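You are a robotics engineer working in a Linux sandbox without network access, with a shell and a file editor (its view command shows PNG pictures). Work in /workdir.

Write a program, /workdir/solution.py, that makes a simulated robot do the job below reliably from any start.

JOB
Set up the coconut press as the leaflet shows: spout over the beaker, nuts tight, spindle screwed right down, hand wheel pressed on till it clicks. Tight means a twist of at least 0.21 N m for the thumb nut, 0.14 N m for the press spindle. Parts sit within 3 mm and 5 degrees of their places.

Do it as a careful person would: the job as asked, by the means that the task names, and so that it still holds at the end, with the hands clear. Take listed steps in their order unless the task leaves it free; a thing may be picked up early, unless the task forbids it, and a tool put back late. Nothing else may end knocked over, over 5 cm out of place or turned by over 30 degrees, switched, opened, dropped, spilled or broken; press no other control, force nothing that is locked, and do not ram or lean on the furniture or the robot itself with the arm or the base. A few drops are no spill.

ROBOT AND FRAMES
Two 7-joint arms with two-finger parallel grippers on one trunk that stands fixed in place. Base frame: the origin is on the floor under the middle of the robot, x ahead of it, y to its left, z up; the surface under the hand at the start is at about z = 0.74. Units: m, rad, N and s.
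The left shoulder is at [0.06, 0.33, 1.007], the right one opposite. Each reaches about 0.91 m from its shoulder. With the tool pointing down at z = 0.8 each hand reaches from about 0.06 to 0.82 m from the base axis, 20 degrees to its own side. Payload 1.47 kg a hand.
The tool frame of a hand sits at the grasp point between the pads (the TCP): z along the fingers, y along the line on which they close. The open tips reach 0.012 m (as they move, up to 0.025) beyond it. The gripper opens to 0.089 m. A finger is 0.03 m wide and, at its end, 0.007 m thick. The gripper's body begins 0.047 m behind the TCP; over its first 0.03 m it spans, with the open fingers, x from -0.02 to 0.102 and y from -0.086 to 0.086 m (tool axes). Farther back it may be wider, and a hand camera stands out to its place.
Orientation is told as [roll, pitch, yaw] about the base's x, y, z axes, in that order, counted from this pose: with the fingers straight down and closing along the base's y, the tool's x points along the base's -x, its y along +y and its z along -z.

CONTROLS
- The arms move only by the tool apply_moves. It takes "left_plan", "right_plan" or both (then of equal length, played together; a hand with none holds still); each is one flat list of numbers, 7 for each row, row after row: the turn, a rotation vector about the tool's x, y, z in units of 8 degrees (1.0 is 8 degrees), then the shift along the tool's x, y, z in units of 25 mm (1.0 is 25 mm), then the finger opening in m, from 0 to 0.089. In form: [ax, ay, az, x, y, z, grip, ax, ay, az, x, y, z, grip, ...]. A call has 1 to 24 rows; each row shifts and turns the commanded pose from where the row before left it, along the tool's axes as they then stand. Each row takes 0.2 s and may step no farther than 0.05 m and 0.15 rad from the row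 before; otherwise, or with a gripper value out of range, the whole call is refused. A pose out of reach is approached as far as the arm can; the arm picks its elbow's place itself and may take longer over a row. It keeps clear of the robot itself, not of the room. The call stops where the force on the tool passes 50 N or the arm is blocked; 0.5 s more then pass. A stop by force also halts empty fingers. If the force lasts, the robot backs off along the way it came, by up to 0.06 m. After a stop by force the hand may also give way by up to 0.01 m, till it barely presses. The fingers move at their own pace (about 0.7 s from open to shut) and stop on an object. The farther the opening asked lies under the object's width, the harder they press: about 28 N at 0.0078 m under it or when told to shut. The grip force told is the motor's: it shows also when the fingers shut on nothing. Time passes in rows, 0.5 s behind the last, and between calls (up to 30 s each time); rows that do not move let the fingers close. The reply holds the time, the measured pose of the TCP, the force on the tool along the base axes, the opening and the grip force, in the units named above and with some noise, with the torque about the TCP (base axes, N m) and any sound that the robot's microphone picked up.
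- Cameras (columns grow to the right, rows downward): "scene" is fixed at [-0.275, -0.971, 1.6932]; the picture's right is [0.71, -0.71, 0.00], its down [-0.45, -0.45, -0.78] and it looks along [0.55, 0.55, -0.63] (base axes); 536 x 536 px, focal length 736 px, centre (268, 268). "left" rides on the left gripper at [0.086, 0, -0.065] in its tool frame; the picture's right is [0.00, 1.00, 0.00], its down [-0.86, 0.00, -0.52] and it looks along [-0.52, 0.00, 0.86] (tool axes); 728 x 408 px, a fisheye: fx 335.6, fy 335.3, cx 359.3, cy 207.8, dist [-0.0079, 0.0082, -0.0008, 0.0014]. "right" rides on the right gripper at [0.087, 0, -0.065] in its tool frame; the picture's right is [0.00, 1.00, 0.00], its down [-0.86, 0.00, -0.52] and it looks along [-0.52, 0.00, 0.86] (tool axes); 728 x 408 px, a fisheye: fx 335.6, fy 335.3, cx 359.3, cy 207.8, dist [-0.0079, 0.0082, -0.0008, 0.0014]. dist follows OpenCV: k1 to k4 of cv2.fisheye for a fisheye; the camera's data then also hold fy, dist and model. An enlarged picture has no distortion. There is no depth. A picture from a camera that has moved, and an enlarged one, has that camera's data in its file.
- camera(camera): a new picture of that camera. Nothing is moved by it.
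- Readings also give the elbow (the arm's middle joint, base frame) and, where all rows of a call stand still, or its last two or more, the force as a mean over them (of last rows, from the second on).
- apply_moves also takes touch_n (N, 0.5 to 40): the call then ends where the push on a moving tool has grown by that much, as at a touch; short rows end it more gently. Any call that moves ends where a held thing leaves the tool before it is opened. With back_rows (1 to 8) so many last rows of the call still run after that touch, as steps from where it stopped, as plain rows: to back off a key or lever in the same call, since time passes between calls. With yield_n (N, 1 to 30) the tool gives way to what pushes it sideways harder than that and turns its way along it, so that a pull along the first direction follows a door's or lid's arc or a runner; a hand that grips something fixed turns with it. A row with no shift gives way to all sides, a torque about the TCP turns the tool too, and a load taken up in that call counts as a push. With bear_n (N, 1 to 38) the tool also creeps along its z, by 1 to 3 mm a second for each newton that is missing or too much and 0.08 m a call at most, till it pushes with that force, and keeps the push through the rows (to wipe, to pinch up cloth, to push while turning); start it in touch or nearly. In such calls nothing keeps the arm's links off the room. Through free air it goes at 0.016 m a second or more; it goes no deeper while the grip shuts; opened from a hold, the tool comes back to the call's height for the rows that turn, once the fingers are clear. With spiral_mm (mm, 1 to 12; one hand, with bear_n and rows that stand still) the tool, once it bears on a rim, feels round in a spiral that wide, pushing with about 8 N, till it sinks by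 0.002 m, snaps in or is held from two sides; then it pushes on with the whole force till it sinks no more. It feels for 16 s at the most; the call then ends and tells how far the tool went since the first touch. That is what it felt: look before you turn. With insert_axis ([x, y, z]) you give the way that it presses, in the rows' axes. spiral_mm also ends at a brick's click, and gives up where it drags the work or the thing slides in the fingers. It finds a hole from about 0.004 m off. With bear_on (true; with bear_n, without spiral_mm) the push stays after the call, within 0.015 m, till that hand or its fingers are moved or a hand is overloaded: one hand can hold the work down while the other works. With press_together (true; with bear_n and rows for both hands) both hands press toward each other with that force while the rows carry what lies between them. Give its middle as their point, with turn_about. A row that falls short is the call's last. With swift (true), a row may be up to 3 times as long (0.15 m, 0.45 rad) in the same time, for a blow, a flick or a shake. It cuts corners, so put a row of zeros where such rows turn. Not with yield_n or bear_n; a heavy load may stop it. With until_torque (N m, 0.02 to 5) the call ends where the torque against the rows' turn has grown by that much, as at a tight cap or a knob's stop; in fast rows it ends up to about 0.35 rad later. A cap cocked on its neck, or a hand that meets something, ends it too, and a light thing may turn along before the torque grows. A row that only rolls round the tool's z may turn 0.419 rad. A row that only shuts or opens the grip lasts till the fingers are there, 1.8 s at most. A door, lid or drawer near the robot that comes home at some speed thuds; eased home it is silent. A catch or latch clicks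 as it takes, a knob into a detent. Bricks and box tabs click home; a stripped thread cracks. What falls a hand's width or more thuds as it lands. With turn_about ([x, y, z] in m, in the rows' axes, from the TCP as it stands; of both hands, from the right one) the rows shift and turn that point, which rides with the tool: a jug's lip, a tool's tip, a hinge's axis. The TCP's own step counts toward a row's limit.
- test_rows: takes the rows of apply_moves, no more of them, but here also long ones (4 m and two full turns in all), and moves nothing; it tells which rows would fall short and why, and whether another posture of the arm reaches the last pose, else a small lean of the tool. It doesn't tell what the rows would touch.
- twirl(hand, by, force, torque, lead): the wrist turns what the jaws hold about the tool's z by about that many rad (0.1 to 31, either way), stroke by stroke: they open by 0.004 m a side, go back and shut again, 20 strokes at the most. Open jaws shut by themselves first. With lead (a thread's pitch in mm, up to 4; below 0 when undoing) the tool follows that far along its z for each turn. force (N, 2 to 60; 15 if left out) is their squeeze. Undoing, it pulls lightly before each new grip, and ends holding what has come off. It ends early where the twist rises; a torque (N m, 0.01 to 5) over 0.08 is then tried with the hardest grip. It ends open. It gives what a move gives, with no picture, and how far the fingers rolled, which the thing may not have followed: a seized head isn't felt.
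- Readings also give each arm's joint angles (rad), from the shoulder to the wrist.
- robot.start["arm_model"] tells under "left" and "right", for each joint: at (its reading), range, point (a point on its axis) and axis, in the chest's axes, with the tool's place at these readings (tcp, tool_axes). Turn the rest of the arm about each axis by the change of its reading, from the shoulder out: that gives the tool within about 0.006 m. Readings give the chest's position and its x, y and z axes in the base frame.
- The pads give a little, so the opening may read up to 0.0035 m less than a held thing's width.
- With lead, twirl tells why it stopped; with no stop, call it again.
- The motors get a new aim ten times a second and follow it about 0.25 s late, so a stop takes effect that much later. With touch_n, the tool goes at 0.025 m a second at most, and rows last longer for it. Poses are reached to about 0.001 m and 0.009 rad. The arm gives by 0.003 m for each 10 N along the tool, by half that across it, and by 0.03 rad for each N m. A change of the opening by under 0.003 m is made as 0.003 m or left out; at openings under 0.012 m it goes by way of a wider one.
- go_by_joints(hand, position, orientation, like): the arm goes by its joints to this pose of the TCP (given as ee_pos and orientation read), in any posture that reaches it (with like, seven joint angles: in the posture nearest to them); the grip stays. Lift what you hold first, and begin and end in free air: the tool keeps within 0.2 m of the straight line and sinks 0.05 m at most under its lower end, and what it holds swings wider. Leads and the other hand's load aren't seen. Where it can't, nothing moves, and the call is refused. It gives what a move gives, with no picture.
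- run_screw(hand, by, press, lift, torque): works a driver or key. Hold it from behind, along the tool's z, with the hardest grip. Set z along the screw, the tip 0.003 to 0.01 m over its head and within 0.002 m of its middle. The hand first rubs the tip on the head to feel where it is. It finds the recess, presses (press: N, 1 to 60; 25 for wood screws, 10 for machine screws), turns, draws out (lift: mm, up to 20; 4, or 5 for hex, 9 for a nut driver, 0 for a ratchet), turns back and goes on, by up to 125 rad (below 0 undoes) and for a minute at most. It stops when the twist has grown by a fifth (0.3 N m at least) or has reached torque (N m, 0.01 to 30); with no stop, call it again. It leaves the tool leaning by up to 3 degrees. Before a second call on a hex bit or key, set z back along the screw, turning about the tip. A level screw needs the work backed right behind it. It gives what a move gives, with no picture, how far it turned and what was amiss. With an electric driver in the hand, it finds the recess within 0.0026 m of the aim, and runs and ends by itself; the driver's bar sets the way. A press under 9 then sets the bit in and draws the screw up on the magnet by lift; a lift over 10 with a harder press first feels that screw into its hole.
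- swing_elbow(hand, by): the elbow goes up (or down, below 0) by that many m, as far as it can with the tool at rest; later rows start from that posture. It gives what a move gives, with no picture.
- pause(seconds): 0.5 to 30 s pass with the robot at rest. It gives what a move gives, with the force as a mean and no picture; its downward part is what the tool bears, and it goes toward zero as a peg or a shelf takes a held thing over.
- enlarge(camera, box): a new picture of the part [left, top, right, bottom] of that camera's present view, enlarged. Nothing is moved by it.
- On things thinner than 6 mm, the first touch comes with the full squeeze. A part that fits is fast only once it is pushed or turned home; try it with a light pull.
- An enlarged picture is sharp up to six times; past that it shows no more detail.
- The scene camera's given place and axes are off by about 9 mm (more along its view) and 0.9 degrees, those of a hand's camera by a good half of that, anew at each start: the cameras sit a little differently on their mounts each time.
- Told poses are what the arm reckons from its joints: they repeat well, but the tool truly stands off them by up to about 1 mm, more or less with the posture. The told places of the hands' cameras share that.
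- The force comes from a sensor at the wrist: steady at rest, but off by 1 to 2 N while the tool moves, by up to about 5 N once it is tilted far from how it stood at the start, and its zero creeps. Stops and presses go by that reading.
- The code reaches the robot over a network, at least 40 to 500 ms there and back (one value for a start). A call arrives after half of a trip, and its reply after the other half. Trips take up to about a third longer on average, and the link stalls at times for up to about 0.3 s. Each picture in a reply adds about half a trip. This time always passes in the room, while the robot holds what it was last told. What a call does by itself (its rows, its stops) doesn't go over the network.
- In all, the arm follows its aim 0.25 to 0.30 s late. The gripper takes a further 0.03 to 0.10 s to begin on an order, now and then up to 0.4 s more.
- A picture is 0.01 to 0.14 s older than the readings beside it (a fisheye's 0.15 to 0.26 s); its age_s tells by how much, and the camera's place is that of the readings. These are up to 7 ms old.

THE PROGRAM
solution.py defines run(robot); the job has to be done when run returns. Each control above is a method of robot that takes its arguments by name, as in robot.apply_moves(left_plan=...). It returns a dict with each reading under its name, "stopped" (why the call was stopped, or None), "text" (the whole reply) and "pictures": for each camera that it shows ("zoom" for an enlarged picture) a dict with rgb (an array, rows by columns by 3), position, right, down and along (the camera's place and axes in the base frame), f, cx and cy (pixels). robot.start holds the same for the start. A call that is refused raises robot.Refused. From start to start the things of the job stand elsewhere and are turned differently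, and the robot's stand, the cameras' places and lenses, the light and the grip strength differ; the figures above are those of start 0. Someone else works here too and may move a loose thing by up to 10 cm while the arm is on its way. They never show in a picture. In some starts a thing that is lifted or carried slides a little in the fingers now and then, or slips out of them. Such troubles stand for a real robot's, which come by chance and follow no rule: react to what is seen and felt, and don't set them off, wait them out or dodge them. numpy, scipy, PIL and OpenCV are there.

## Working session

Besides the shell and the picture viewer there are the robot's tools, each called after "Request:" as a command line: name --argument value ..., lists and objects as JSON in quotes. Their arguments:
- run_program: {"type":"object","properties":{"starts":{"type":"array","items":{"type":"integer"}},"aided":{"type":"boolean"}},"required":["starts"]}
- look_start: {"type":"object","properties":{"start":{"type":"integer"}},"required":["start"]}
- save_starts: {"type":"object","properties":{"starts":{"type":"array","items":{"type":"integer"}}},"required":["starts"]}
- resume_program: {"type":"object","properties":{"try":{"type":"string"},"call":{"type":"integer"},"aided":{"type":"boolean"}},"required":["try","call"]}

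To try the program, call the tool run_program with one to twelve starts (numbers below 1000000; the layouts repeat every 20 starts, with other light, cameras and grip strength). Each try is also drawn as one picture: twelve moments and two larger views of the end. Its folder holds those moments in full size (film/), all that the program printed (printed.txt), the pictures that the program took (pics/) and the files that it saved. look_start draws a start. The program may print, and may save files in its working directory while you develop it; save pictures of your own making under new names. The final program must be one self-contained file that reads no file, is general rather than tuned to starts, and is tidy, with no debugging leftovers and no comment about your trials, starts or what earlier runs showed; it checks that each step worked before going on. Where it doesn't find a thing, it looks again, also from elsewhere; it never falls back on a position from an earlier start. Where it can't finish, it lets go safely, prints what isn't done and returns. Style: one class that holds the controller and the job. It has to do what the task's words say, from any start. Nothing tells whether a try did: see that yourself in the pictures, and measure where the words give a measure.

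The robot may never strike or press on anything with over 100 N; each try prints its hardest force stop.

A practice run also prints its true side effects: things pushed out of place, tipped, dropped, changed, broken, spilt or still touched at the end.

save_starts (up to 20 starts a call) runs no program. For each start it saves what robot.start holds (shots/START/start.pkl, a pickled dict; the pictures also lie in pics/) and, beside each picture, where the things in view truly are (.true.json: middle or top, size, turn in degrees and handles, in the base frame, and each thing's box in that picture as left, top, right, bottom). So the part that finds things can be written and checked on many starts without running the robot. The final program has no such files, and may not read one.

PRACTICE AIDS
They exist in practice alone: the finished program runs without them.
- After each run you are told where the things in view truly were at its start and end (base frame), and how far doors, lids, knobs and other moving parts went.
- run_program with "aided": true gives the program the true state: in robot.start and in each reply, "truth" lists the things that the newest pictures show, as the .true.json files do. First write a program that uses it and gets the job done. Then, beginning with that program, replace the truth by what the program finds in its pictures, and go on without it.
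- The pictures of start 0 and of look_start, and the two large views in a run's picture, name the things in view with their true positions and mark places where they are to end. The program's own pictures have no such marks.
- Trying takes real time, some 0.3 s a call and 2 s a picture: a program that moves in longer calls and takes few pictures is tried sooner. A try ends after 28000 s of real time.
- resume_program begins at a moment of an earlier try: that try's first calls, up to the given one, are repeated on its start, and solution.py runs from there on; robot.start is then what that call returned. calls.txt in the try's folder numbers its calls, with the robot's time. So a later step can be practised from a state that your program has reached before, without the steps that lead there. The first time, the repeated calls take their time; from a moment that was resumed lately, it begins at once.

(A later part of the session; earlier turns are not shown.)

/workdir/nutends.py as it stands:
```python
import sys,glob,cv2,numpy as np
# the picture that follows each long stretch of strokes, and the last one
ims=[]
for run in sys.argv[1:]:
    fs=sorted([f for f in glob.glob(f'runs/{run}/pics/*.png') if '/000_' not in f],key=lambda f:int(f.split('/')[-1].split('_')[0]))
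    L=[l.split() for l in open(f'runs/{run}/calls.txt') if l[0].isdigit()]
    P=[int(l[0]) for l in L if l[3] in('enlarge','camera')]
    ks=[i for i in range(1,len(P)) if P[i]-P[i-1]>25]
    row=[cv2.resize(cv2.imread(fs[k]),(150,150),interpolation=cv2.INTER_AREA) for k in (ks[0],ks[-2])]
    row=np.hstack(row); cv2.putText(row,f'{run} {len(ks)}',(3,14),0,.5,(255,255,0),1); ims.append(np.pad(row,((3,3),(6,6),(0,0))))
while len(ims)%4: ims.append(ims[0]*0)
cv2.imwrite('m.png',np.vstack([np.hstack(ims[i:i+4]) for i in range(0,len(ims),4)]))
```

View /workdir/m.png

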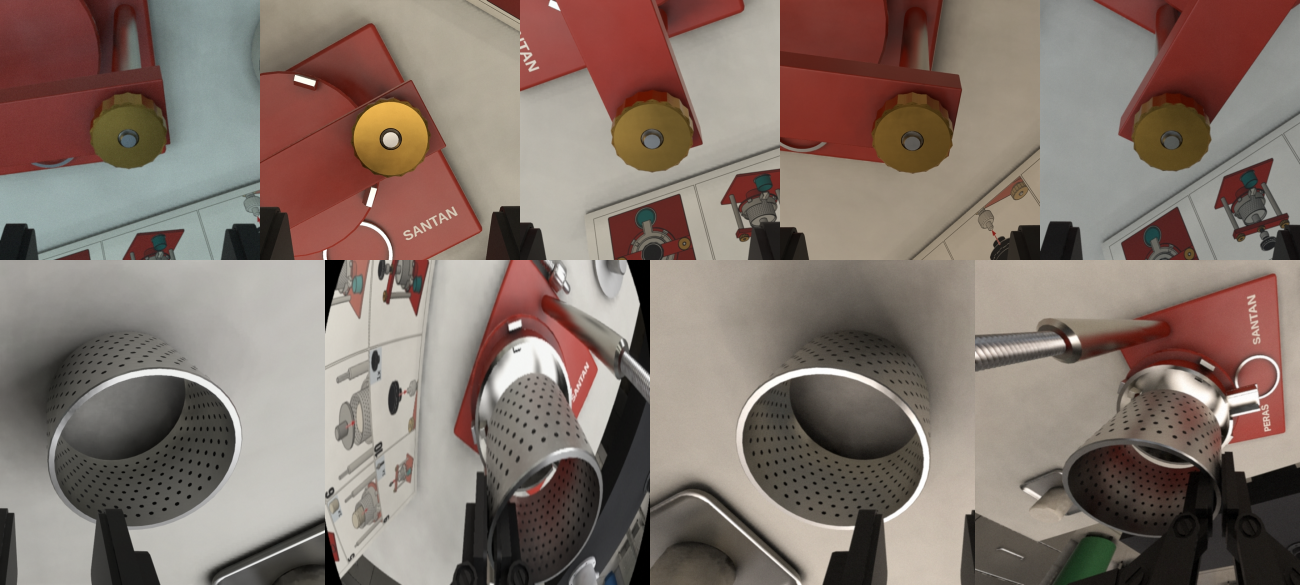

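View /workdir/runs/056_start273/film.png

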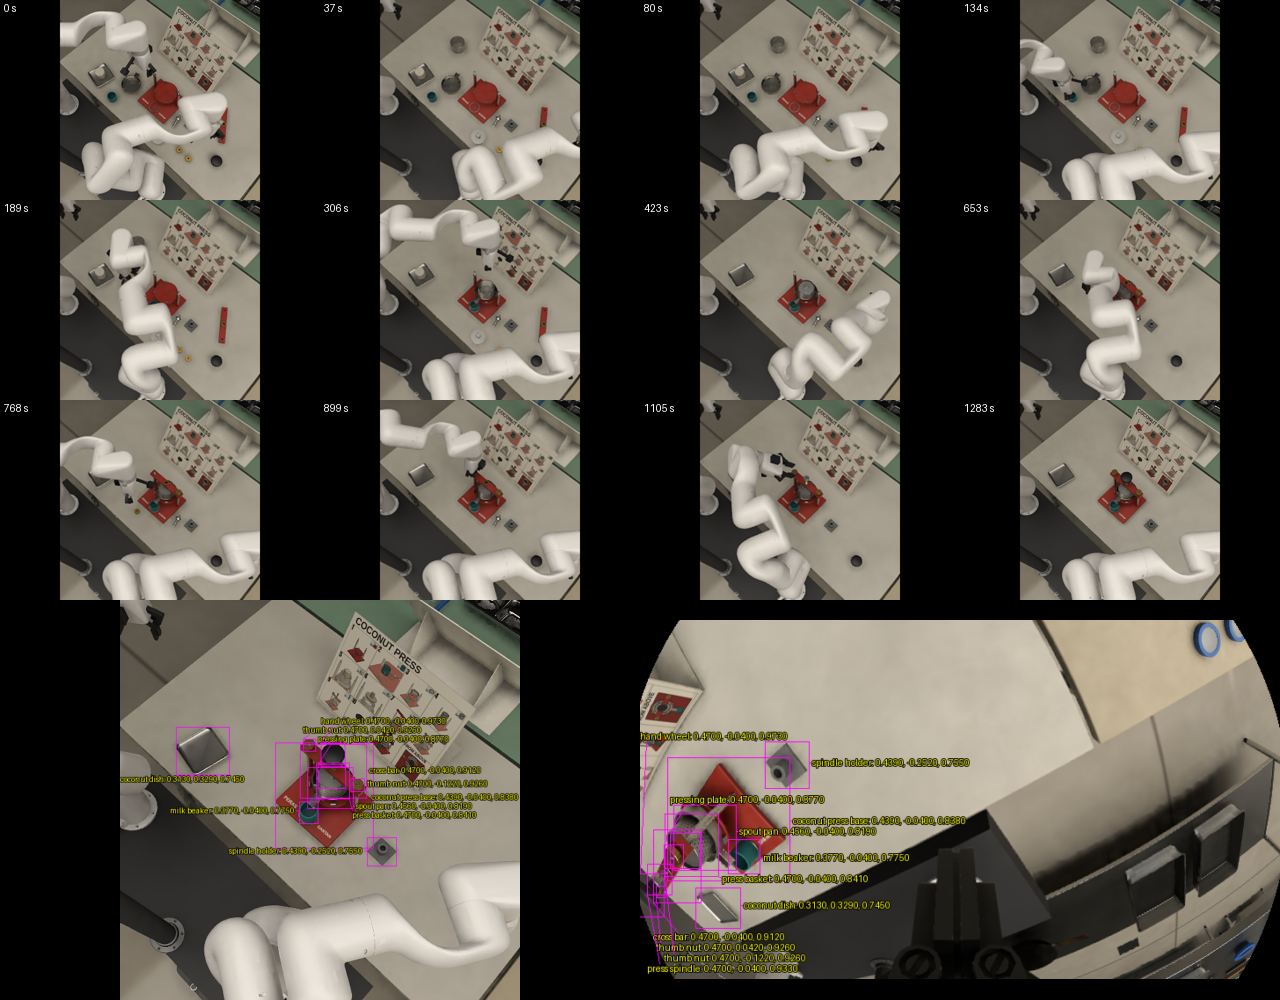

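```bash
cd /workdir && python3 nutends.py $(cd runs; ls -d 056_start*) && cat runs/056_start273/printed.txt | head -30; head -5 runs/056_start273/calls.txt; tail -25 runs/056_start273/calls.txt; cat of3.py
```

```text
Trouble with the second nut: stopped in row 19 (right hand): the held thing left the tool; the commanded pose is now the measured one.
The press is set up.
1 2.0 s apply_moves
2 5.8 s go_by_joints
3 7.6 s apply_moves
4 11.2 s go_by_joints
5 13.8 s apply_moves
648 1236.1 s apply_moves
649 1237.2 s pause
650 1237.3 s enlarge
651 1239.3 s apply_moves
652 1240.4 s pause
653 1240.5 s enlarge
654 1242.1 s apply_moves
655 1244.6 s apply_moves
656 1245.8 s apply_moves
657 1248.7 s apply_moves
658 1249.8 s pause
659 1249.9 s enlarge
660 1251.9 s apply_moves
661 1253.0 s apply_moves
662 1254.2 s apply_moves
663 1258.8 s apply_moves
664 1260.2 s apply_moves
665 1262.3 s apply_moves
666 1265.0 s apply_moves
667 1268.1 s apply_moves
668 1271.0 s apply_moves
669 1273.8 s apply_moves
670 1274.9 s apply_moves
671 1279.2 s apply_moves
672 1282.8 s go_by_joints
import numpy as np,sys
np.set_printoptions(precision=1,suppress=True,linewidth=200,sign=' ')
A=[]
for l in open(sys.argv[1]):
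    n,*v=l.split(); v=np.array(v,float); r=np.exp(1j*np.radians(v[0])); z=v[1::2]+1j*v[2::2]; ax=(z[0]+z[1])/2
    o=np.array([z[2]+15j*r,z[3],z[4],z[5]+94j*r])-ax; A.append(np.r_[o,o/r]); print(n,int(v[0]),' '.join(f'({x.real:4.1f},{x.imag:4.1f})' for x in o),np.abs(o))
A=np.array(A); print('world',np.round(A[:,:4].mean(0),2),'base',np.round(A[:,4:].mean(0),2),'rms',np.sqrt((np.abs(A[:,:4])**2).mean(0)))
```

View /workdir/m.png

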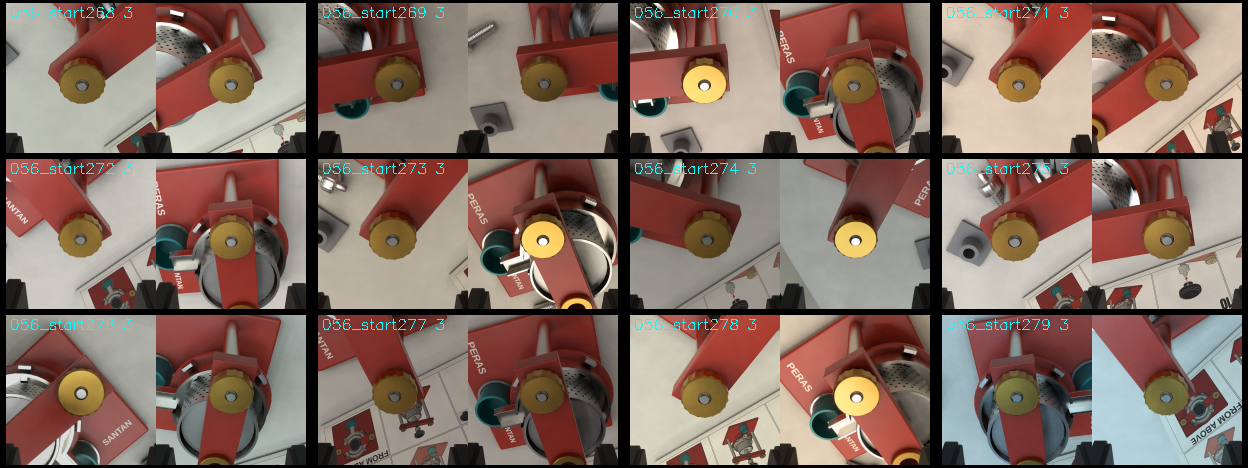

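```bash
cd /workdir && cat > chk56.py <<'EOF'
import numpy as np
# start: base xy yaw | beaker | pan xy yaw | basket | plate | bar xy yaw | nut | nut
D={268:(481,-46,-88,419,-48,498,-46,-88,513,-45,513,-45,511,-45,-88,510,37,515,-127),
269:(406,87,87,468,84,389,87,87,375,88,375,89,375,89,87,379,171,370,7),
270:(545,26,-13,531,-35,549,42,-13,552,56,552,57,551,56,-13,632,38,472,75),
271:(546,-1,-95,484,5,563,-3,-95,577,-4,577,-4,578,-4,85,570,-85,584,78),
272:(457,26,-10,446,-34,461,43,-11,464,57,464,57,463,58,-11,382,72,544,42),
273:(439,-40,-90,377,-40,456,-40,-90,470,-40,470,-40,470,-40,-90,470,42,470,-122),
274:(478,42,44,523,-3,466,55,45,456,65,456,66,457,66,-135,398,7,515,122),
275:(507,14,-102,447,27,524,10,-102,539,7,540,7,539,7,77,556,88,521,-73),
276:(599,25,-27,570,-31,607,39,-26,614,52,613,53,613,53,153,540,90,686,16),
277:(491,-24,-3,488,-86,492,-8,-3,493,7,493,7,493,7,177,575,3,411,11),
278:(552,55,-62,498,26,567,64,-62,580,70,580,70,580,70,-62,619,-2,541,143),
279:(573,7,167,587,67,569,-10,167,566,-24,567,-24,566,-25,167,486,-6,646,-42)}
for k,v in D.items():
    c=lambda i:v[i]+1j*v[i+1]
    u=1j*np.exp(1j*np.radians(v[2])); ax=(c(15)+c(17))/2
    o=[c(3)-(ax-93*u),c(5)-(ax-14.5*u),c(8)-ax,c(10)-ax,c(12)-ax]
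    print(k,np.round(np.abs(o),1),'pan yaw',v[7]-v[2],'bar yaw',(v[14]-v[2]+90)%180-90)
EOF
python3 chk56.py; cmp solution.py runs/056_start273/solution.py && echo same; sed -n 1,22p solution.py; sed -n 262,410p solution.py
```

```text
268 [0.6 0.5 0.5 0.5 1.5] pan yaw 0 bar yaw 0
269 [0.6 1.2 1.1 0.5 0.5] pan yaw 0 bar yaw 0
270 [0.9 0.5 0.5 0.5 1.1] pan yaw 0 bar yaw 0
271 [0.5 0.9 0.5 0.5 1.1] pan yaw 0 bar yaw 0
272 [1.  0.6 1.  1.  1. ] pan yaw -1 bar yaw -1
273 [0.  0.5 0.  0.  0. ] pan yaw 0 bar yaw 0
274 [2.  1.1 0.7 1.6 1.6] pan yaw 1 bar yaw 1
275 [0.6 0.6 0.7 1.6 0.7] pan yaw 0 bar yaw -1
276 [1.4 1.2 1.4 0.  0. ] pan yaw 1 bar yaw 0
277 [0.2 0.6 0.  0.  0. ] pan yaw 0 bar yaw 0
278 [0.8 0.4 0.5 0.5 0.5] pan yaw 0 bar yaw 0
279 [0.4 0.3 0.  1.  1. ] pan yaw 0 bar yaw 0
same
"""Sets up the coconut press: beaker, pan, basket, cake, plate, bar, nuts, spindle, wheel.

Every part is described by a few tubes and boxes. The same description is used to find the part
in the hand cameras (by its edges), to measure it in the fingers, and to keep the hands off it.
Poses are 4 x 4 matrices in metres; the shapes are written down in millimetres.
"""
import contextlib
import itertools
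from types import SimpleNamespace

import cv2
import numpy as np
from scipy import ndimage
from scipy.optimize import least_squares
from scipy.spatial.transform import Rotation

MM = 0.001
DEG = np.pi / 180
TABLE_Z = 0.74


# ---------------------------------------------------------------------------------- poses
    return -2 * MM < gap < 3 * MM and not overlaps(shape, solids)


# ------------------------------------------------------------------------ the press's parts
# The base's frame lies on the table under the press's axis: x runs through the posts and the
# beaker's ring is on -y. Every other part has its frame in the middle of its underside.

POST_X, RING_Y = 82, -94
LYING = 81  # The tilt of the spindle when it lies on its head and its tip.
FOOT = [box((-99, 99), (-126.7, 61), (0, 14))]
RING = [tube(28.7, 14, 19.2, bore=25.4, y=RING_Y)]
PLATFORM = [tube(63.3, 58.5, 66), tube(24, 14, 58.5, drawn=False),
            *[box((57, 63.3), (-7, 7), (66, 73), yaw) for yaw in (45, 135, 225, 315)]]
POSTS = [tube(7.8, 12, 162, bevel=1.7, x=x) for x in (-POST_X, POST_X)]
STUDS = [tube(3.85, 161, 196, bevel=0.8, x=x) for x in (-POST_X, POST_X)]
BUSH = [tube(13.5, 16, 21, bore=7.65)]
SHAPES = {
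    "base": PLATFORM + FOOT + RING + POSTS + STUDS,
    "leaflet": placed([box((0, 3), (-210, 210), (0, 306))], turn(y=30 * DEG)),
    "beaker": [tube(24.9, 0, 40.2, bore=21.9), tube(23.5, -0.4, 3, drawn=False)],
    "pan": [tube(56, 0, 26, bore=52.7), tube(52.7, 0, 4, drawn=False),
            box((-11.8, -9.3), (-84, -55), (0, 16)), box((9.3, 11.8), (-84, -55), (0, 16)),
            box((-9.3, 9.3), (-84.5, -50), (0, 3.5)),
            *[box(radii, (-4, 4), heights, yaw) for yaw in (45, 135, 225, 315)
              for radii, heights in (((44, 47), (2, 9)), ((47, 52.5), (9, 14)))]],
    "basket": [tube(42.6, 0, 62, bore=39.9)],
    "dish": [box((-60, 60), (-60, 60), (0, 4), drawn=False),
             *[box((56, 60), (-60, 60), (0, 10), yaw) for yaw in (0, 90, 180, 270)]],
    "cake": [tube(27.4, 0, 48, bevel=2.6)],
    "plate": [tube(38.8, 1.5, 7), tube(12, 4, 38, bevel=2)],
    "bar": BUSH + [box((-100, 100), (-15.8, 15.8), (0, 16)),
                   *[tube(4.9, 0, 16, x=x) for x in (-POST_X, POST_X)]],
    "nut": [tube(14.4, 4.3, 16, bore=4.3), tube(9, 0, 6, bore=4.7)],
    "holder": [tube(13.4, 5, 30.2, bore=8.1), box((-28, 28), (-28, 28), (0, 5))],
    "spindle": [tube(13.5, 42, 60, bevel=1.5), tube(4.8, 59, 73, bevel=1),
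                tube(5.5, 0, 43, bevel=1), *[tube(7, z, z + 1.2) for z in np.arange(3.9, 41, 4)]],
    "wheel": [tube(27.7, 17.5, 30), tube(11, 0, 17.5)],
}
RESTING_TILTS = {"beaker": (0, 90, 180), "pan": (0,), "basket": (0, 90), "cake": (0, 90),
                 "plate": (0, 131, 180), "bar": (0, 90), "nut": (0, 90, 180),
                 "spindle": (0,), "wheel": (0, 46, 90, 180)}


def tip_reach(gap):
    """How far the finger tips stand beyond the tool point; their linkage swings on an arc."""
    return np.sqrt(0.055 ** 2 - (gap / 2 - 0.009) ** 2) - 0.030


def fingers(gap):
    """The four solids of the pads and the four of their linkage, in the tool frame."""
    pad, tip = gap / 2 / MM, tip_reach(gap) / MM
    return [box((-width, width), (side * pad, side * (pad + thick)), (tip - end, tip - start))
            for width, thick, start, end in
            ((15, 7, 0, 20), (15, 13, 20, 38), (15, 24, 38, 50), (16, 42, 50, 95))
            for side in (-1, 1)]


GRIPPER = [box((-20, 20), (-45, 45), (-77, -47)), box((-38, 38), (-55, 55), (-150, -77)),
           box((68, 118), (-18, 18), (-105, -55)), box((38, 105), (-9, 9), (-150, -95)),
           tube(50, -300, -150)]


def grasps(height, width, opening, squeeze, release=None, pitches=(0, 12, -12, 20, -20, 30, -30),
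           frames=(np.eye(4),), cost=0.0):
    """Ways to hold a part, with the finger tips down to a height on a frame's z axis."""
    return [SimpleNamespace(
        pose=frame @ pointing_down(0, 0, height * MM, 0) @ turn(y=pitch * DEG)
        @ shift(x=pitch / 3 * MM, z=-tip_reach(width * MM)),
        width=width * MM, opening=opening * MM, squeeze=squeeze * MM,
        release=(release or opening) * MM, cost=cost + abs(pitch - pitches[0]) / 20)
        for pitch in pitches for frame in frames]


def part(parent, seat, free, ways, spins=24, thread=None):
    """Where a part goes in its parent, how far above that it is free, and how it is held."""
    return SimpleNamespace(
        parent=parent, seat=shift(*np.multiply(seat, MM)), free=free * MM, grasps=ways,
        spins=[turn(z=2 * np.pi * index / spins) for index in range(spins)], thread=thread)


def thread(pitch, travel, torque, ways):
    return SimpleNamespace(pitch=pitch * MM, travel=travel * MM, torque=torque, grasps=ways)


def on_wall(radius, yaws):
    return [turn(z=yaw * DEG) @ standing(0, radius * MM, 0, flip)
            for yaw in yaws for flip in (0, np.pi)]


def from_any_side(middle, *fingering, off_centre=9):
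    """Ways to hold a round part across its width, however it has fallen."""
    return grasps(*fingering, pitches=(0,), frames=[
        shift(z=middle * MM) @ turn(y=angle * DEG) @ shift(x=aside * MM)
        for angle in range(0, 360, 30) for aside in (0, off_centre, -off_centre)])


def beside_head(tilt, yaw):
    return shift(z=51 * MM) @ turn(y=-tilt * DEG) @ turn(z=yaw * DEG)


BAR_GRASPS = [*grasps(4.5, 31.8, 48, 0),
              *grasps(3, 31.8, 44, 0, cost=2, frames=[shift(x=-0.025), shift(x=0.025)]),
              *grasps(3, 31.8, 40, 0, cost=8, frames=[shift(x=-0.05), shift(x=0.05)])]
NUT_GRASPS = grasps(5, 29.6, 50, 0, 40)
HEAD_GRASPS = grasps(44, 26.6, 45, 0, 40)
SPINDLE_GRASPS = [*grasps(-9.5, 26.6, 42, 0, pitches=(26, 0, -20),
                          frames=[beside_head(LYING, 180)]),
                  *HEAD_GRASPS[:1],
                  *grasps(7.8, 18, 32, 0, pitches=(0,), cost=3,
                          frames=[beside_head(90, 90), beside_head(90, -90)])]
PARTS = {
    "beaker": part("base", (0, RING_Y, 15), 15, grasps(16, 49.6, 72, 45, 62)),
    "pan": part("base", (0, 0, 66), 18,
                grasps(8, 4.4, 25, 0, 18, frames=on_wall(54.3, (0, 90, -90))), spins=1),
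    "basket": part("pan", (0, 0, 4), 30, grasps(37, 5.6, 25, 0, frames=on_wall(41, (0,)))),
    "cake": part("basket", (0, 0, 0), 72, grasps(37, 48, 75, 46.5, 57.5, pitches=(0,))),
    "plate": part("basket", (0, 0, 48), 24, grasps(18, 23.3, 50, 0, 35)),
    "bar": part("base", (0, 0, 162), 44, BAR_GRASPS, spins=2),
    **{name: part("base", (x, 0, 185.3), 20, NUT_GRASPS,
                  thread=thread(1.25, 7.3, 0.21, NUT_GRASPS))
       for name, x in (("first nut", POST_X), ("second nut", -POST_X))},
    "spindle": part("bar", (0, 0, 14.5), 17, SPINDLE_GRASPS,
                    thread=thread(4, 20.2, 0.14, HEAD_GRASPS)),
    "wheel": part("bar", (0, 0, 54.5), 22, grasps(17, 55.1, 75, 0)),
}
FALLEN_GRASPS = {
    "beaker": from_any_side(20, -10, 49.6, 72, 45, 62),
    "basket": from_any_side(31, -3, 85, 89, 80),
    "cake": from_any_side(24, -10, 48, 75, 46.5),
    "plate": from_any_side(4, -6, 77.3, 89, 0),
    "bar": grasps(3, 20.8, 40, 0, 30, pitches=(0,),
                  frames=[shift(z=10.5 * MM) @ turn(x=roll * DEG) for roll in (90, -90)]),
    "nut": from_any_side(10, -3, 29.6, 46, 0, 40, off_centre=11.5),
    "wheel": from_any_side(23, -1, 55.1, 75, 0),
}
# A leaning hand reaches farther, so the bar may be taken as if it were tipped a little.
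TIPPED = {"bar": [spin @ shift(z=2.5 * MM) @ turn(x=roll * DEG)
                  for spin in PARTS["bar"].spins for roll in (8, -8)]}
ON_TOP = {"cake": grasps(48, 20, 20, 20)[0], "wheel": grasps(32, 0, 0, 0)[0]}


def kind(name):
    return name.split()[-1]


def shape_of(name):
    return SHAPES[kind(name)]
```

```bash
cd /workdir && sed -n 1120,1530p solution.py
```

```text
RELAY_COST = 2.5
MOST_LEAN = 65
ATTEMPTS, MOVES = 6, 5


class Trouble(Exception):
    """A step went wrong and is worth another try."""


class DeadEnd(Exception):
    """The job can't go on."""


class CoconutPress:
    """The controller and the job. One hand works at a time while the other waits at its side."""

    def __init__(self, robot):
        self.robot = robot
        self.state = robot.start
        self.arms = {hand: describe_arm(robot.start, hand) for hand in HANDS}
        self.hand = "left"
        self.load = None
        self.poses = {}
        self.offsets = {part.parent: np.zeros(2) for part in PARTS.values()}
        self.unsure = {"spindle"}
        self.fitted = []
        self.shunned = []
        self.table = None
        self.heard = ""

    # ------------------------------------------------------------------------- moving

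    @property
    def arm(self):
        return self.arms[self.hand]

    @property
    def tool(self):
        return tool_pose(self.state, self.hand)

    def reading(self, what):
        return np.array(self.state[f"{self.hand}_{what}"])

    def solids(self, *without):
        return [solid for name, pose in self.poses.items() if name not in without
                for solid in placed(shape_of(name), pose)]

    def is_on_table(self, x, y):
        return cv2.pointPolygonTest(self.table, (x, y), False) > 0

    def carried(self, tool):
        return placed(shape_of(self.load.name), tool @ self.load.hold) if self.load else []

    def is_gripping(self):
        return self.reading("finger_force") > 0.55 and self.reading("finger_gap") > 1.5 * MM

    def is_holding(self):
        return (self.load and self.is_gripping()
                and abs(self.reading("finger_gap") - self.load.grasp.width) < 3.5 * MM)

    def has_reached(self, pose, within=0.01):
        return np.linalg.norm((self.tool - pose)[:3, 3]) < within

    def track_aim(self, aim=None):
        """Keeps a Kalman estimate of the commanded pose, from which the next rows count."""
        arm, tool = self.arm, self.tool
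        if aim is None or not self.has_reached(aim, 5 * MM):
            arm.aim, arm.doubt = tool, 4 * POSE_SCATTER
            return
        carry = np.eye(6)
        carry[:3, 3:] = np.cross((aim - arm.aim)[:3, 3], np.eye(3))
        doubt = carry @ arm.doubt @ carry.T + 0.02 * POSE_SCATTER
        gain = doubt @ inverse(doubt + POSE_SCATTER)
        step = gain @ np.r_[(tool - aim)[:3, 3], rotation_vector(tool @ inverse(aim))]
        arm.aim = shift(*aim[:3, 3]) @ nudge(step) @ shift(*-aim[:3, 3]) @ aim
        arm.doubt = doubt - gain @ doubt

    def follow(self, path, **options):
        """Moves through the poses of a path; tells whether it got to the end unstopped."""
        alarms = 0
        while path:
            poses, plan = path[:24], []
            for before, after in zip([self.arm.aim, *poses], poses):
                step = inverse(before) @ after
                plan += [*rotation_vector(step) / (8 * DEG), *step[:3, 3] / 0.025, self.arm.grip]
            options[f"{self.hand}_plan"] = np.round(plan, 6).tolist()
            self.state = self.robot.apply_moves(**options)
            self.heard += self.state.get("heard") or ""
            stopped = self.state["stopped"]
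            self.track_aim(None if stopped else poses[-1])
            if not stopped:
                path = path[24:] if self.has_reached(poses[-1]) else []
            elif "left the tool" in stopped and self.is_holding() and alarms < 4:
                alarms += 1
                path = path[np.argmin([np.linalg.norm(pose - self.tool) for pose in poses]):]
            else:
                return False
        return True

    def move(self, *waypoints, step=0.03, **options):
        path = path_through(self.arm, [self.arm.aim, *waypoints], step)
        return self.follow(path + path[-1:], **options)

    def go(self, *waypoints, step=0.03, within=0.01):
        """A move through free air, which has to arrive."""
        if not self.move(*waypoints, step=step):
            raise Trouble(self.state["stopped"])
        if waypoints and not self.has_reached(waypoints[-1], within):
            raise Trouble("the arm fell short of its aim")

    def detour(self, goal):
        """A tool pose by way of which the load passes around things rather than over them."""
        load, peaks = edge_points(self.carried(np.eye(4))), edge_points(self.solids(), 0.012)
        start, end = (apply(tool, load.mean(0))[:2] for tool in (self.arm.aim, goal))
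        width = np.linalg.norm(apply(goal, load)[:, :2] - end, axis=1).max() + 0.022
        offsets = [radius * np.array([np.cos(angle), np.sin(angle)])
                   for radius in (0.11, 0.18, 0.26) for angle in np.arange(0, 360, 15) * DEG]
        for offset in sorted([np.zeros(2), *offsets],
                             key=lambda by: ruggedness(peaks, (start, end + by, end), width)):
            via = shift(*offset) @ goal
            if not offset.any() or (self.is_on_table(*end + offset) and np.isfinite(
                    strain(self.arm, raised(via, 0.03), self.arm.grip, []))):
                return via

    def travel(self, goal):
        """Goes up, across and down, clear of everything; a load is kept as low as may be."""
        def clear_height(pose):
            for z in max(level, pose[2, 3]) + np.arange(0, 0.35, 0.01):
                tool = within_reach(arm, at_height(pose, z))
                moving = placed(hand, tool) + self.carried(tool)
                if z > REST_Z or min(lowest(moving) - TABLE_Z, clearance(moving, solids)) > 0.02:
                    break
            return z

        arm, solids, hand = self.arm, self.solids(), fingers(self.arm.grip) + GRIPPER
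        level = (min if self.load else max)(arm.aim[2, 3], goal[2, 3])
        corners = [arm.aim, self.detour(goal), goal] if self.load else [arm.aim, goal]
        way = path_through(arm, [at_height(pose, level) for pose in corners], 0.025)
        way = [arm.aim, *way[:-1], goal]
        least = ndimage.maximum_filter1d([clear_height(pose) for pose in way], 3)
        heights = np.minimum(np.maximum.accumulate(least), np.maximum.accumulate(least[::-1])[::-1])
        self.go(*column(arm, arm.aim, heights[0])[1:])
        self.go(*[within_reach(arm, at_height(pose, z)) for pose, z in zip(way, heights)][1:])
        self.go(*column(arm, goal, heights[-1])[-2::-1])

        self.arm.grip = opening
        self.follow([self.arm.aim])

    def use(self, hand):
        if hand != self.hand:
            self.rest()
            self.hand = hand

    def rest(self):
        self.go(*column(self.arm, self.arm.aim, REST_Z), within=np.inf)
        self.go(rest_pose(self.arm), within=np.inf)
        self.straighten()

    def straighten(self):
        """Brings the arm to its own side, elbow up and wrist in mid range, if it finds a way."""
        for lift in (0, 0.02, 0.04, 0.06):
            rest = raised(rest_pose(self.arm), lift)
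            angles = Rotation.from_matrix((rest @ turn(y=np.pi))[:3, :3]).as_euler("xyz")
            with contextlib.suppress(self.robot.Refused):
                self.state = self.robot.go_by_joints(
                    hand=self.hand, position=rest[:3, 3].tolist(), orientation=angles.tolist(),
                    like=solve_arm(self.arm, rest)[0].tolist())
                break
        self.track_aim()

    # ------------------------------------------------------------------------- seeing

    def look(self, solids=None):
        """A view from the working hand's camera, enlarged on some solids if that pays."""
        arm = self.arm
        self.state = self.robot.pause(seconds=0.5)
        arm.lens.pose = self.tool @ arm.mount @ arm.correction
        frame = solids and frame_around(arm.lens, solids)
        if frame:
            picture = self.robot.enlarge(camera=self.hand, box=frame)["pictures"]["zoom"]
        else:
            picture = self.robot.camera(camera=self.hand)["pictures"][self.hand]
        return make_view(picture, camera_pose(picture) @ arm.correction,
                         placed(fingers(self.reading("finger_gap")), self.tool))

    def look_from(self, pose, solids=None):
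        self.travel(pose)
        if self.arm.grip != OPEN:
            self.set_grip(OPEN)
        return self.look(solids)

    def survey(self, x=0.5, ys=(0.54, 0.33, 0.12)):
        """For each hand, views of its half of the table from a line across it."""
        views = {}
        for hand in sorted(HANDS, key=lambda other: other != self.hand):
            self.use(hand)
            side = self.arm.side
            poses = [pointing_down(x, side * y, 1.06, side * 90 * DEG) for y in ys]
            views[hand] = [self.look_from(within_reach(self.arm, pose)) for pose in poses]
        return views

    def calibrate_camera(self):
        """Measures how the working hand's camera sits on its mount; returns the change."""
        for rolls in ((150, 80, -80, -150), (-125, -45, 45, 125), (160, 100, 0, -100, -160)):
            base = self.poses["base"]
            foot, shape = base @ FOOT[0].frame, placed(SHAPES["base"], base)
            yaws = bearing(self.arm, foot[:3, 3]) + np.multiply(rolls, self.arm.side * DEG)
            views = [self.look_from(lookout(self.arm, foot, yaw, 0.05), shape) for yaw in yaws]
            change, base, score = calibrate(views, base)
            if score > 0.54:
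                self.arm.correction = self.arm.correction @ change
                self.poses["base"] = base
                return change
        raise Trouble("the base doesn't look as it should from all sides")

    def take_stock(self, x, demand):
        """Finds everything on the table, from a line across it."""
        self.poses = {}
        survey = self.survey(x)
        views = [view for hand in survey for view in survey[hand]]
        base, score = find_base(views)
        if score < 0.2:
            raise Trouble("the base was not found")
        self.poses["base"] = base
        for hand in reversed(survey):
            self.use(hand)
            change = self.calibrate_camera()
            for view in survey[hand]:
                view.pose = view.pose @ change
        self.poses["leaflet"] = find_leaflet(views)
        for name in STANDING:
            if not self.find(name, views, demand) and name in PARTS:
                raise Trouble(f"the {name} was not found")
        under = at_height(self.poses["cake"], TABLE_Z)
        self.poses["dish"] = best_nearby(
            showing(behind(views, self.solids()), under), SHAPES["dish"],
            [under @ turn(z=yaw * DEG) for yaw in YAWS["dish"]], 6 * MM, 3 * MM)
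        self.table = cv2.convexHull(np.float32([pose[:2, 3] for pose in self.poses.values()]))
        self.poses["spindle"] = lying(glittering_spots(behind(views, self.solids()), 1)[0])

    def find(self, name, views, demand=1.15):
        """Seeks an upright thing in wide views, notes its pose and tells whether it is there."""
        pose, score = find_standing(behind(views, self.solids(name)), kind(name))
        found = score > demand * chance_score(name)
        if found:
            self.poses[name] = pose
        return found

    def look_around(self, current):
        """Looks over the table again, in case the press or a part that waits has been moved."""
        views, known = sum(self.survey().values(), []), self.poses["base"]
        base, score = find_base(views)
        if score > max(0.2, 1.5 * settle(showing(views, known), SHAPES["base"], known, LEVEL)[1]):
            for name in ("base", *self.fitted):
                self.poses[name] = base @ inverse(known) @ self.poses[name]
        for name in STANDING:
            if name not in (current, *self.fitted):
                self.find(name, views)

    def look_closely(self, spot, solids, yaws=(125, 235)):
        """Views of a spot from several sides, by a hand that gets there with ease."""
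        if self.arm.side * spot[1, 3] < -0.1:
            self.use("left" if spot[1, 3] > 0 else "right")
        return [self.look_from(lookout(self.arm, spot, heading(spot) + yaw * DEG), solids)
                for yaw in yaws]

    def inspect(self, name, spot):
        """How a part would lie at a spot, and the score for it being there."""
        solids, shape = self.solids(name), shape_of(name)
        spot = standing(*spot[:2, 3], floor_under(solids, *spot[:2, 3]), heading(spot))
        around = (placed(shape, lying(spot)) if name == "spindle" else
                  placed([tube(np.abs(edge_points(shape)).max() / MM, 0, 50)], spot))
        views = behind(self.look_closely(spot, around), solids)
        pose, score = find_fallen(views, kind(name), spot)
        if name == "spindle":
            pose, score = max((pose, score / 2), find_spindle(views), key=lambda fit: fit[1])
        return pose, score and score * exposure(views, placed(shape, pose))

    def find_again(self, name):
        """Seeks a part where it was last, then around there, then all over the table."""
        def searches():
            yield [last]
            views = self.look_closely(last, None, (0, 120, 240))
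            yield likely_spots(behind(views, self.solids(name)), kind(name), last, 0.17)
            for line in ((), (0.38, WIDE_SURVEY), (0.62, WIDE_SURVEY)):
                views = sum(self.survey(*line).values(), [])
                yield likely_spots(behind(views, self.solids(name)), kind(name), last, np.inf)

        last = standing(*apply(self.poses[name], edge_points(shape_of(name))).mean(0)[:2],
                        yaw=heading(self.poses[name]))
        demands, best = np.multiply((1.8, 1.4, 1.15, 1.15, 1.15), chance_score(name)), (None, 0)
        for spots, demand in zip(searches(), demands):
            for spot in spots:
                if best[1] <= demands[0]:
                    best = max(best, self.inspect(name, spot), key=lambda fit: fit[1])
            if best[1] > demand:
                self.poses[name] = best[0]
                return
        raise DeadEnd(f"the {name} is nowhere to be seen")

    def measure(self, name, view, span=4 * MM, spread=LEVEL, least=None):
        """Corrects the pose of a thing that should be about where it is known to be."""
        views = behind([view], self.solids(name) + self.carried(self.tool))
        shape, known = shape_of(name), self.poses[name]
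        fits = [settle(views, shape, guess, spread, 2 * MM)
                for guess in (known, best_nearby(views, shape, [known], span, MM))]
        pose, score = max(fits, key=lambda fit: fit[1])
        if name == "pan" and name not in self.fitted:
            pose, score = settle(views, shape, best_turn(views, shape, pose), spread, MM)
        if score < (least or least_score(name)):
            raise Trouble(f"the {name} is not where it was")
        self.poses[name] = pose
        return score

    def check_way_up(self, name, view, score):
        """Tries a nut's shape the other way up in a close view: only its collar tells the ends."""
        views, shape = behind([view], self.solids(name)), shape_of(name)
        flipped = self.poses[name] @ shift(z=16 * MM) @ turn(x=np.pi)
        pose, other = settle(views, shape, best_nearby(views, shape, [flipped], 6 * MM, MM), LEVEL)
        if other > 1.05 * score:
            self.poses[name] = pose
            self.unsure.discard(name)
            raise Trouble(f"the {name} lies the other way up")

    def look_at(self, name):
        return self.look(placed(shape_of(name), self.poses[name]))

    def measure_hold(self, view):
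        load = self.load
        shape, view = shape_of(load.name), behind([view], self.solids())[0]
        squash = 1 - self.reading("finger_gap") / 2 / shape[0].half[1] if load.name == "cake" else 0
        hold, score = settle_in_hand(view, shape, self.tool, load.hold, squash)
        if score < least_score(load.name):
            raise Trouble(f"the {load.name} doesn't sit in the fingers as it should")
        load.hold = hold
        return score

    def seat(self, name):
        """A part's place in its parent; a loose part makes up half of that one's offset."""
        part = PARTS[name]
        return shift(*-self.offsets[part.parent] / 2) @ self.poses[part.parent] @ part.seat

    def note_offset(self, name):
        """Notes how far off the press's axis a part sits, so that errors don't add up above it."""
        base = self.poses["base"]
        spot = standing(*base[:3, 3], bearing(self.arm, base[:3, 3]))
        views = self.look_closely(spot, placed(SHAPES["base"], base), (90, -90))
        part, axis = (settle(behind(views, self.solids(thing)), shape_of(thing), self.poses[thing],
                             LEVEL, 2 * MM)[0] for thing in (name, "base"))
        self.offsets[name] = np.clip((part - axis)[:2, 3], -1.5 * MM, 1.5 * MM)

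    def sight_seat(self, name, span):
        """Measures the held part and its parent in one view, and returns the seat's pose.

        A view from the side is unsure of distances, so what was seen from above keeps its weight.
        """
        parent, seat = PARTS[name].parent, self.seat(name)
        known = self.poses[parent]
        view = self.look(placed(shape_of(name), seat) + placed(shape_of(parent), known)
                         + self.carried(self.tool))
        self.measure_hold(view)
        if lean(self.tool) < 40 * DEG:
            self.measure(parent, view, span)
            return self.seat(name)
        self.measure(parent, view, 5 * MM, (2, 2, 2, 0, 0, 1))
        seen, self.poses[parent] = self.seat(name), known
        sight = (seen - view.pose)[:3, 3]
        return shift(*0.6 * sight * (sight @ (seat - seen)[:3, 3]) / (sight @ sight)) @ seen

    def sits_at(self, name, seats, views):
        """Whether views show a part level in one of some seats; notes its pose if they show it."""
        shape, views = shape_of(name), behind(views, self.solids(name))
        guess = best_nearby(views, shape, seats, (12 if name == "cake" else 4) * MM, MM)
        if name == "pan":
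            guess = best_turn(views, shape, guess)
        pose, score = settle(views, shape, guess, LEVEL, 2 * MM)
        free, free_score = settle(views, shape, pose, FREE)
        askew = (name != "cake" and free_score > 1.15 * score
                 and (tilt_of(free) > 2.5 or abs((free - pose)[2, 3]) > SEATED))
        if (free_score if askew else score) < least_score(name):
            return False
        self.poses[name] = free if askew else pose
        self.unsure.discard(name)
        turned = name == "pan" and abs(heading(inverse(seats[0]) @ pose)) > 3 * DEG
        centred = apart(pose, seats[0]) < LEEWAY.get(kind(name), SEATED)
        return centred and not turned and not askew

    def is_seated(self, name, sunk=0.0):
        """Looks whether a part sits in its place and, where it seems not to, from two more sides.

        A threaded part is expected to have sunk by so much, but may sit anywhere on its thread.
        """
        seat, thread = self.seat(name), PARTS[name].thread
        shape = placed(shape_of(name), raised(seat, -sunk))
        if apart(self.tool, seat) < 0.1 and self.sits_at(name, [raised(seat, -sunk)],
                                                         [self.look(shape)]):
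            return True
        self.unsure.add(name)
        depths = np.linspace(0, thread.travel, 15) if thread else [0]
        return self.sits_at(name, [raised(seat, -depth) for depth in depths],
                            self.look_closely(seat, shape))

    # ----------------------------------------------------------------------- planning

    def in_press(self, name, pose):
        return np.linalg.norm((pose - self.seat(name))[:3, 3]) < 0.025

    def best_spin(self, name, pose, hand, grasp):
        """The least strain with which a hand can hold a part at a pose, and the spin for it."""
        arm, part, seated = self.arms[hand], PARTS[name], self.in_press(name, pose)
```

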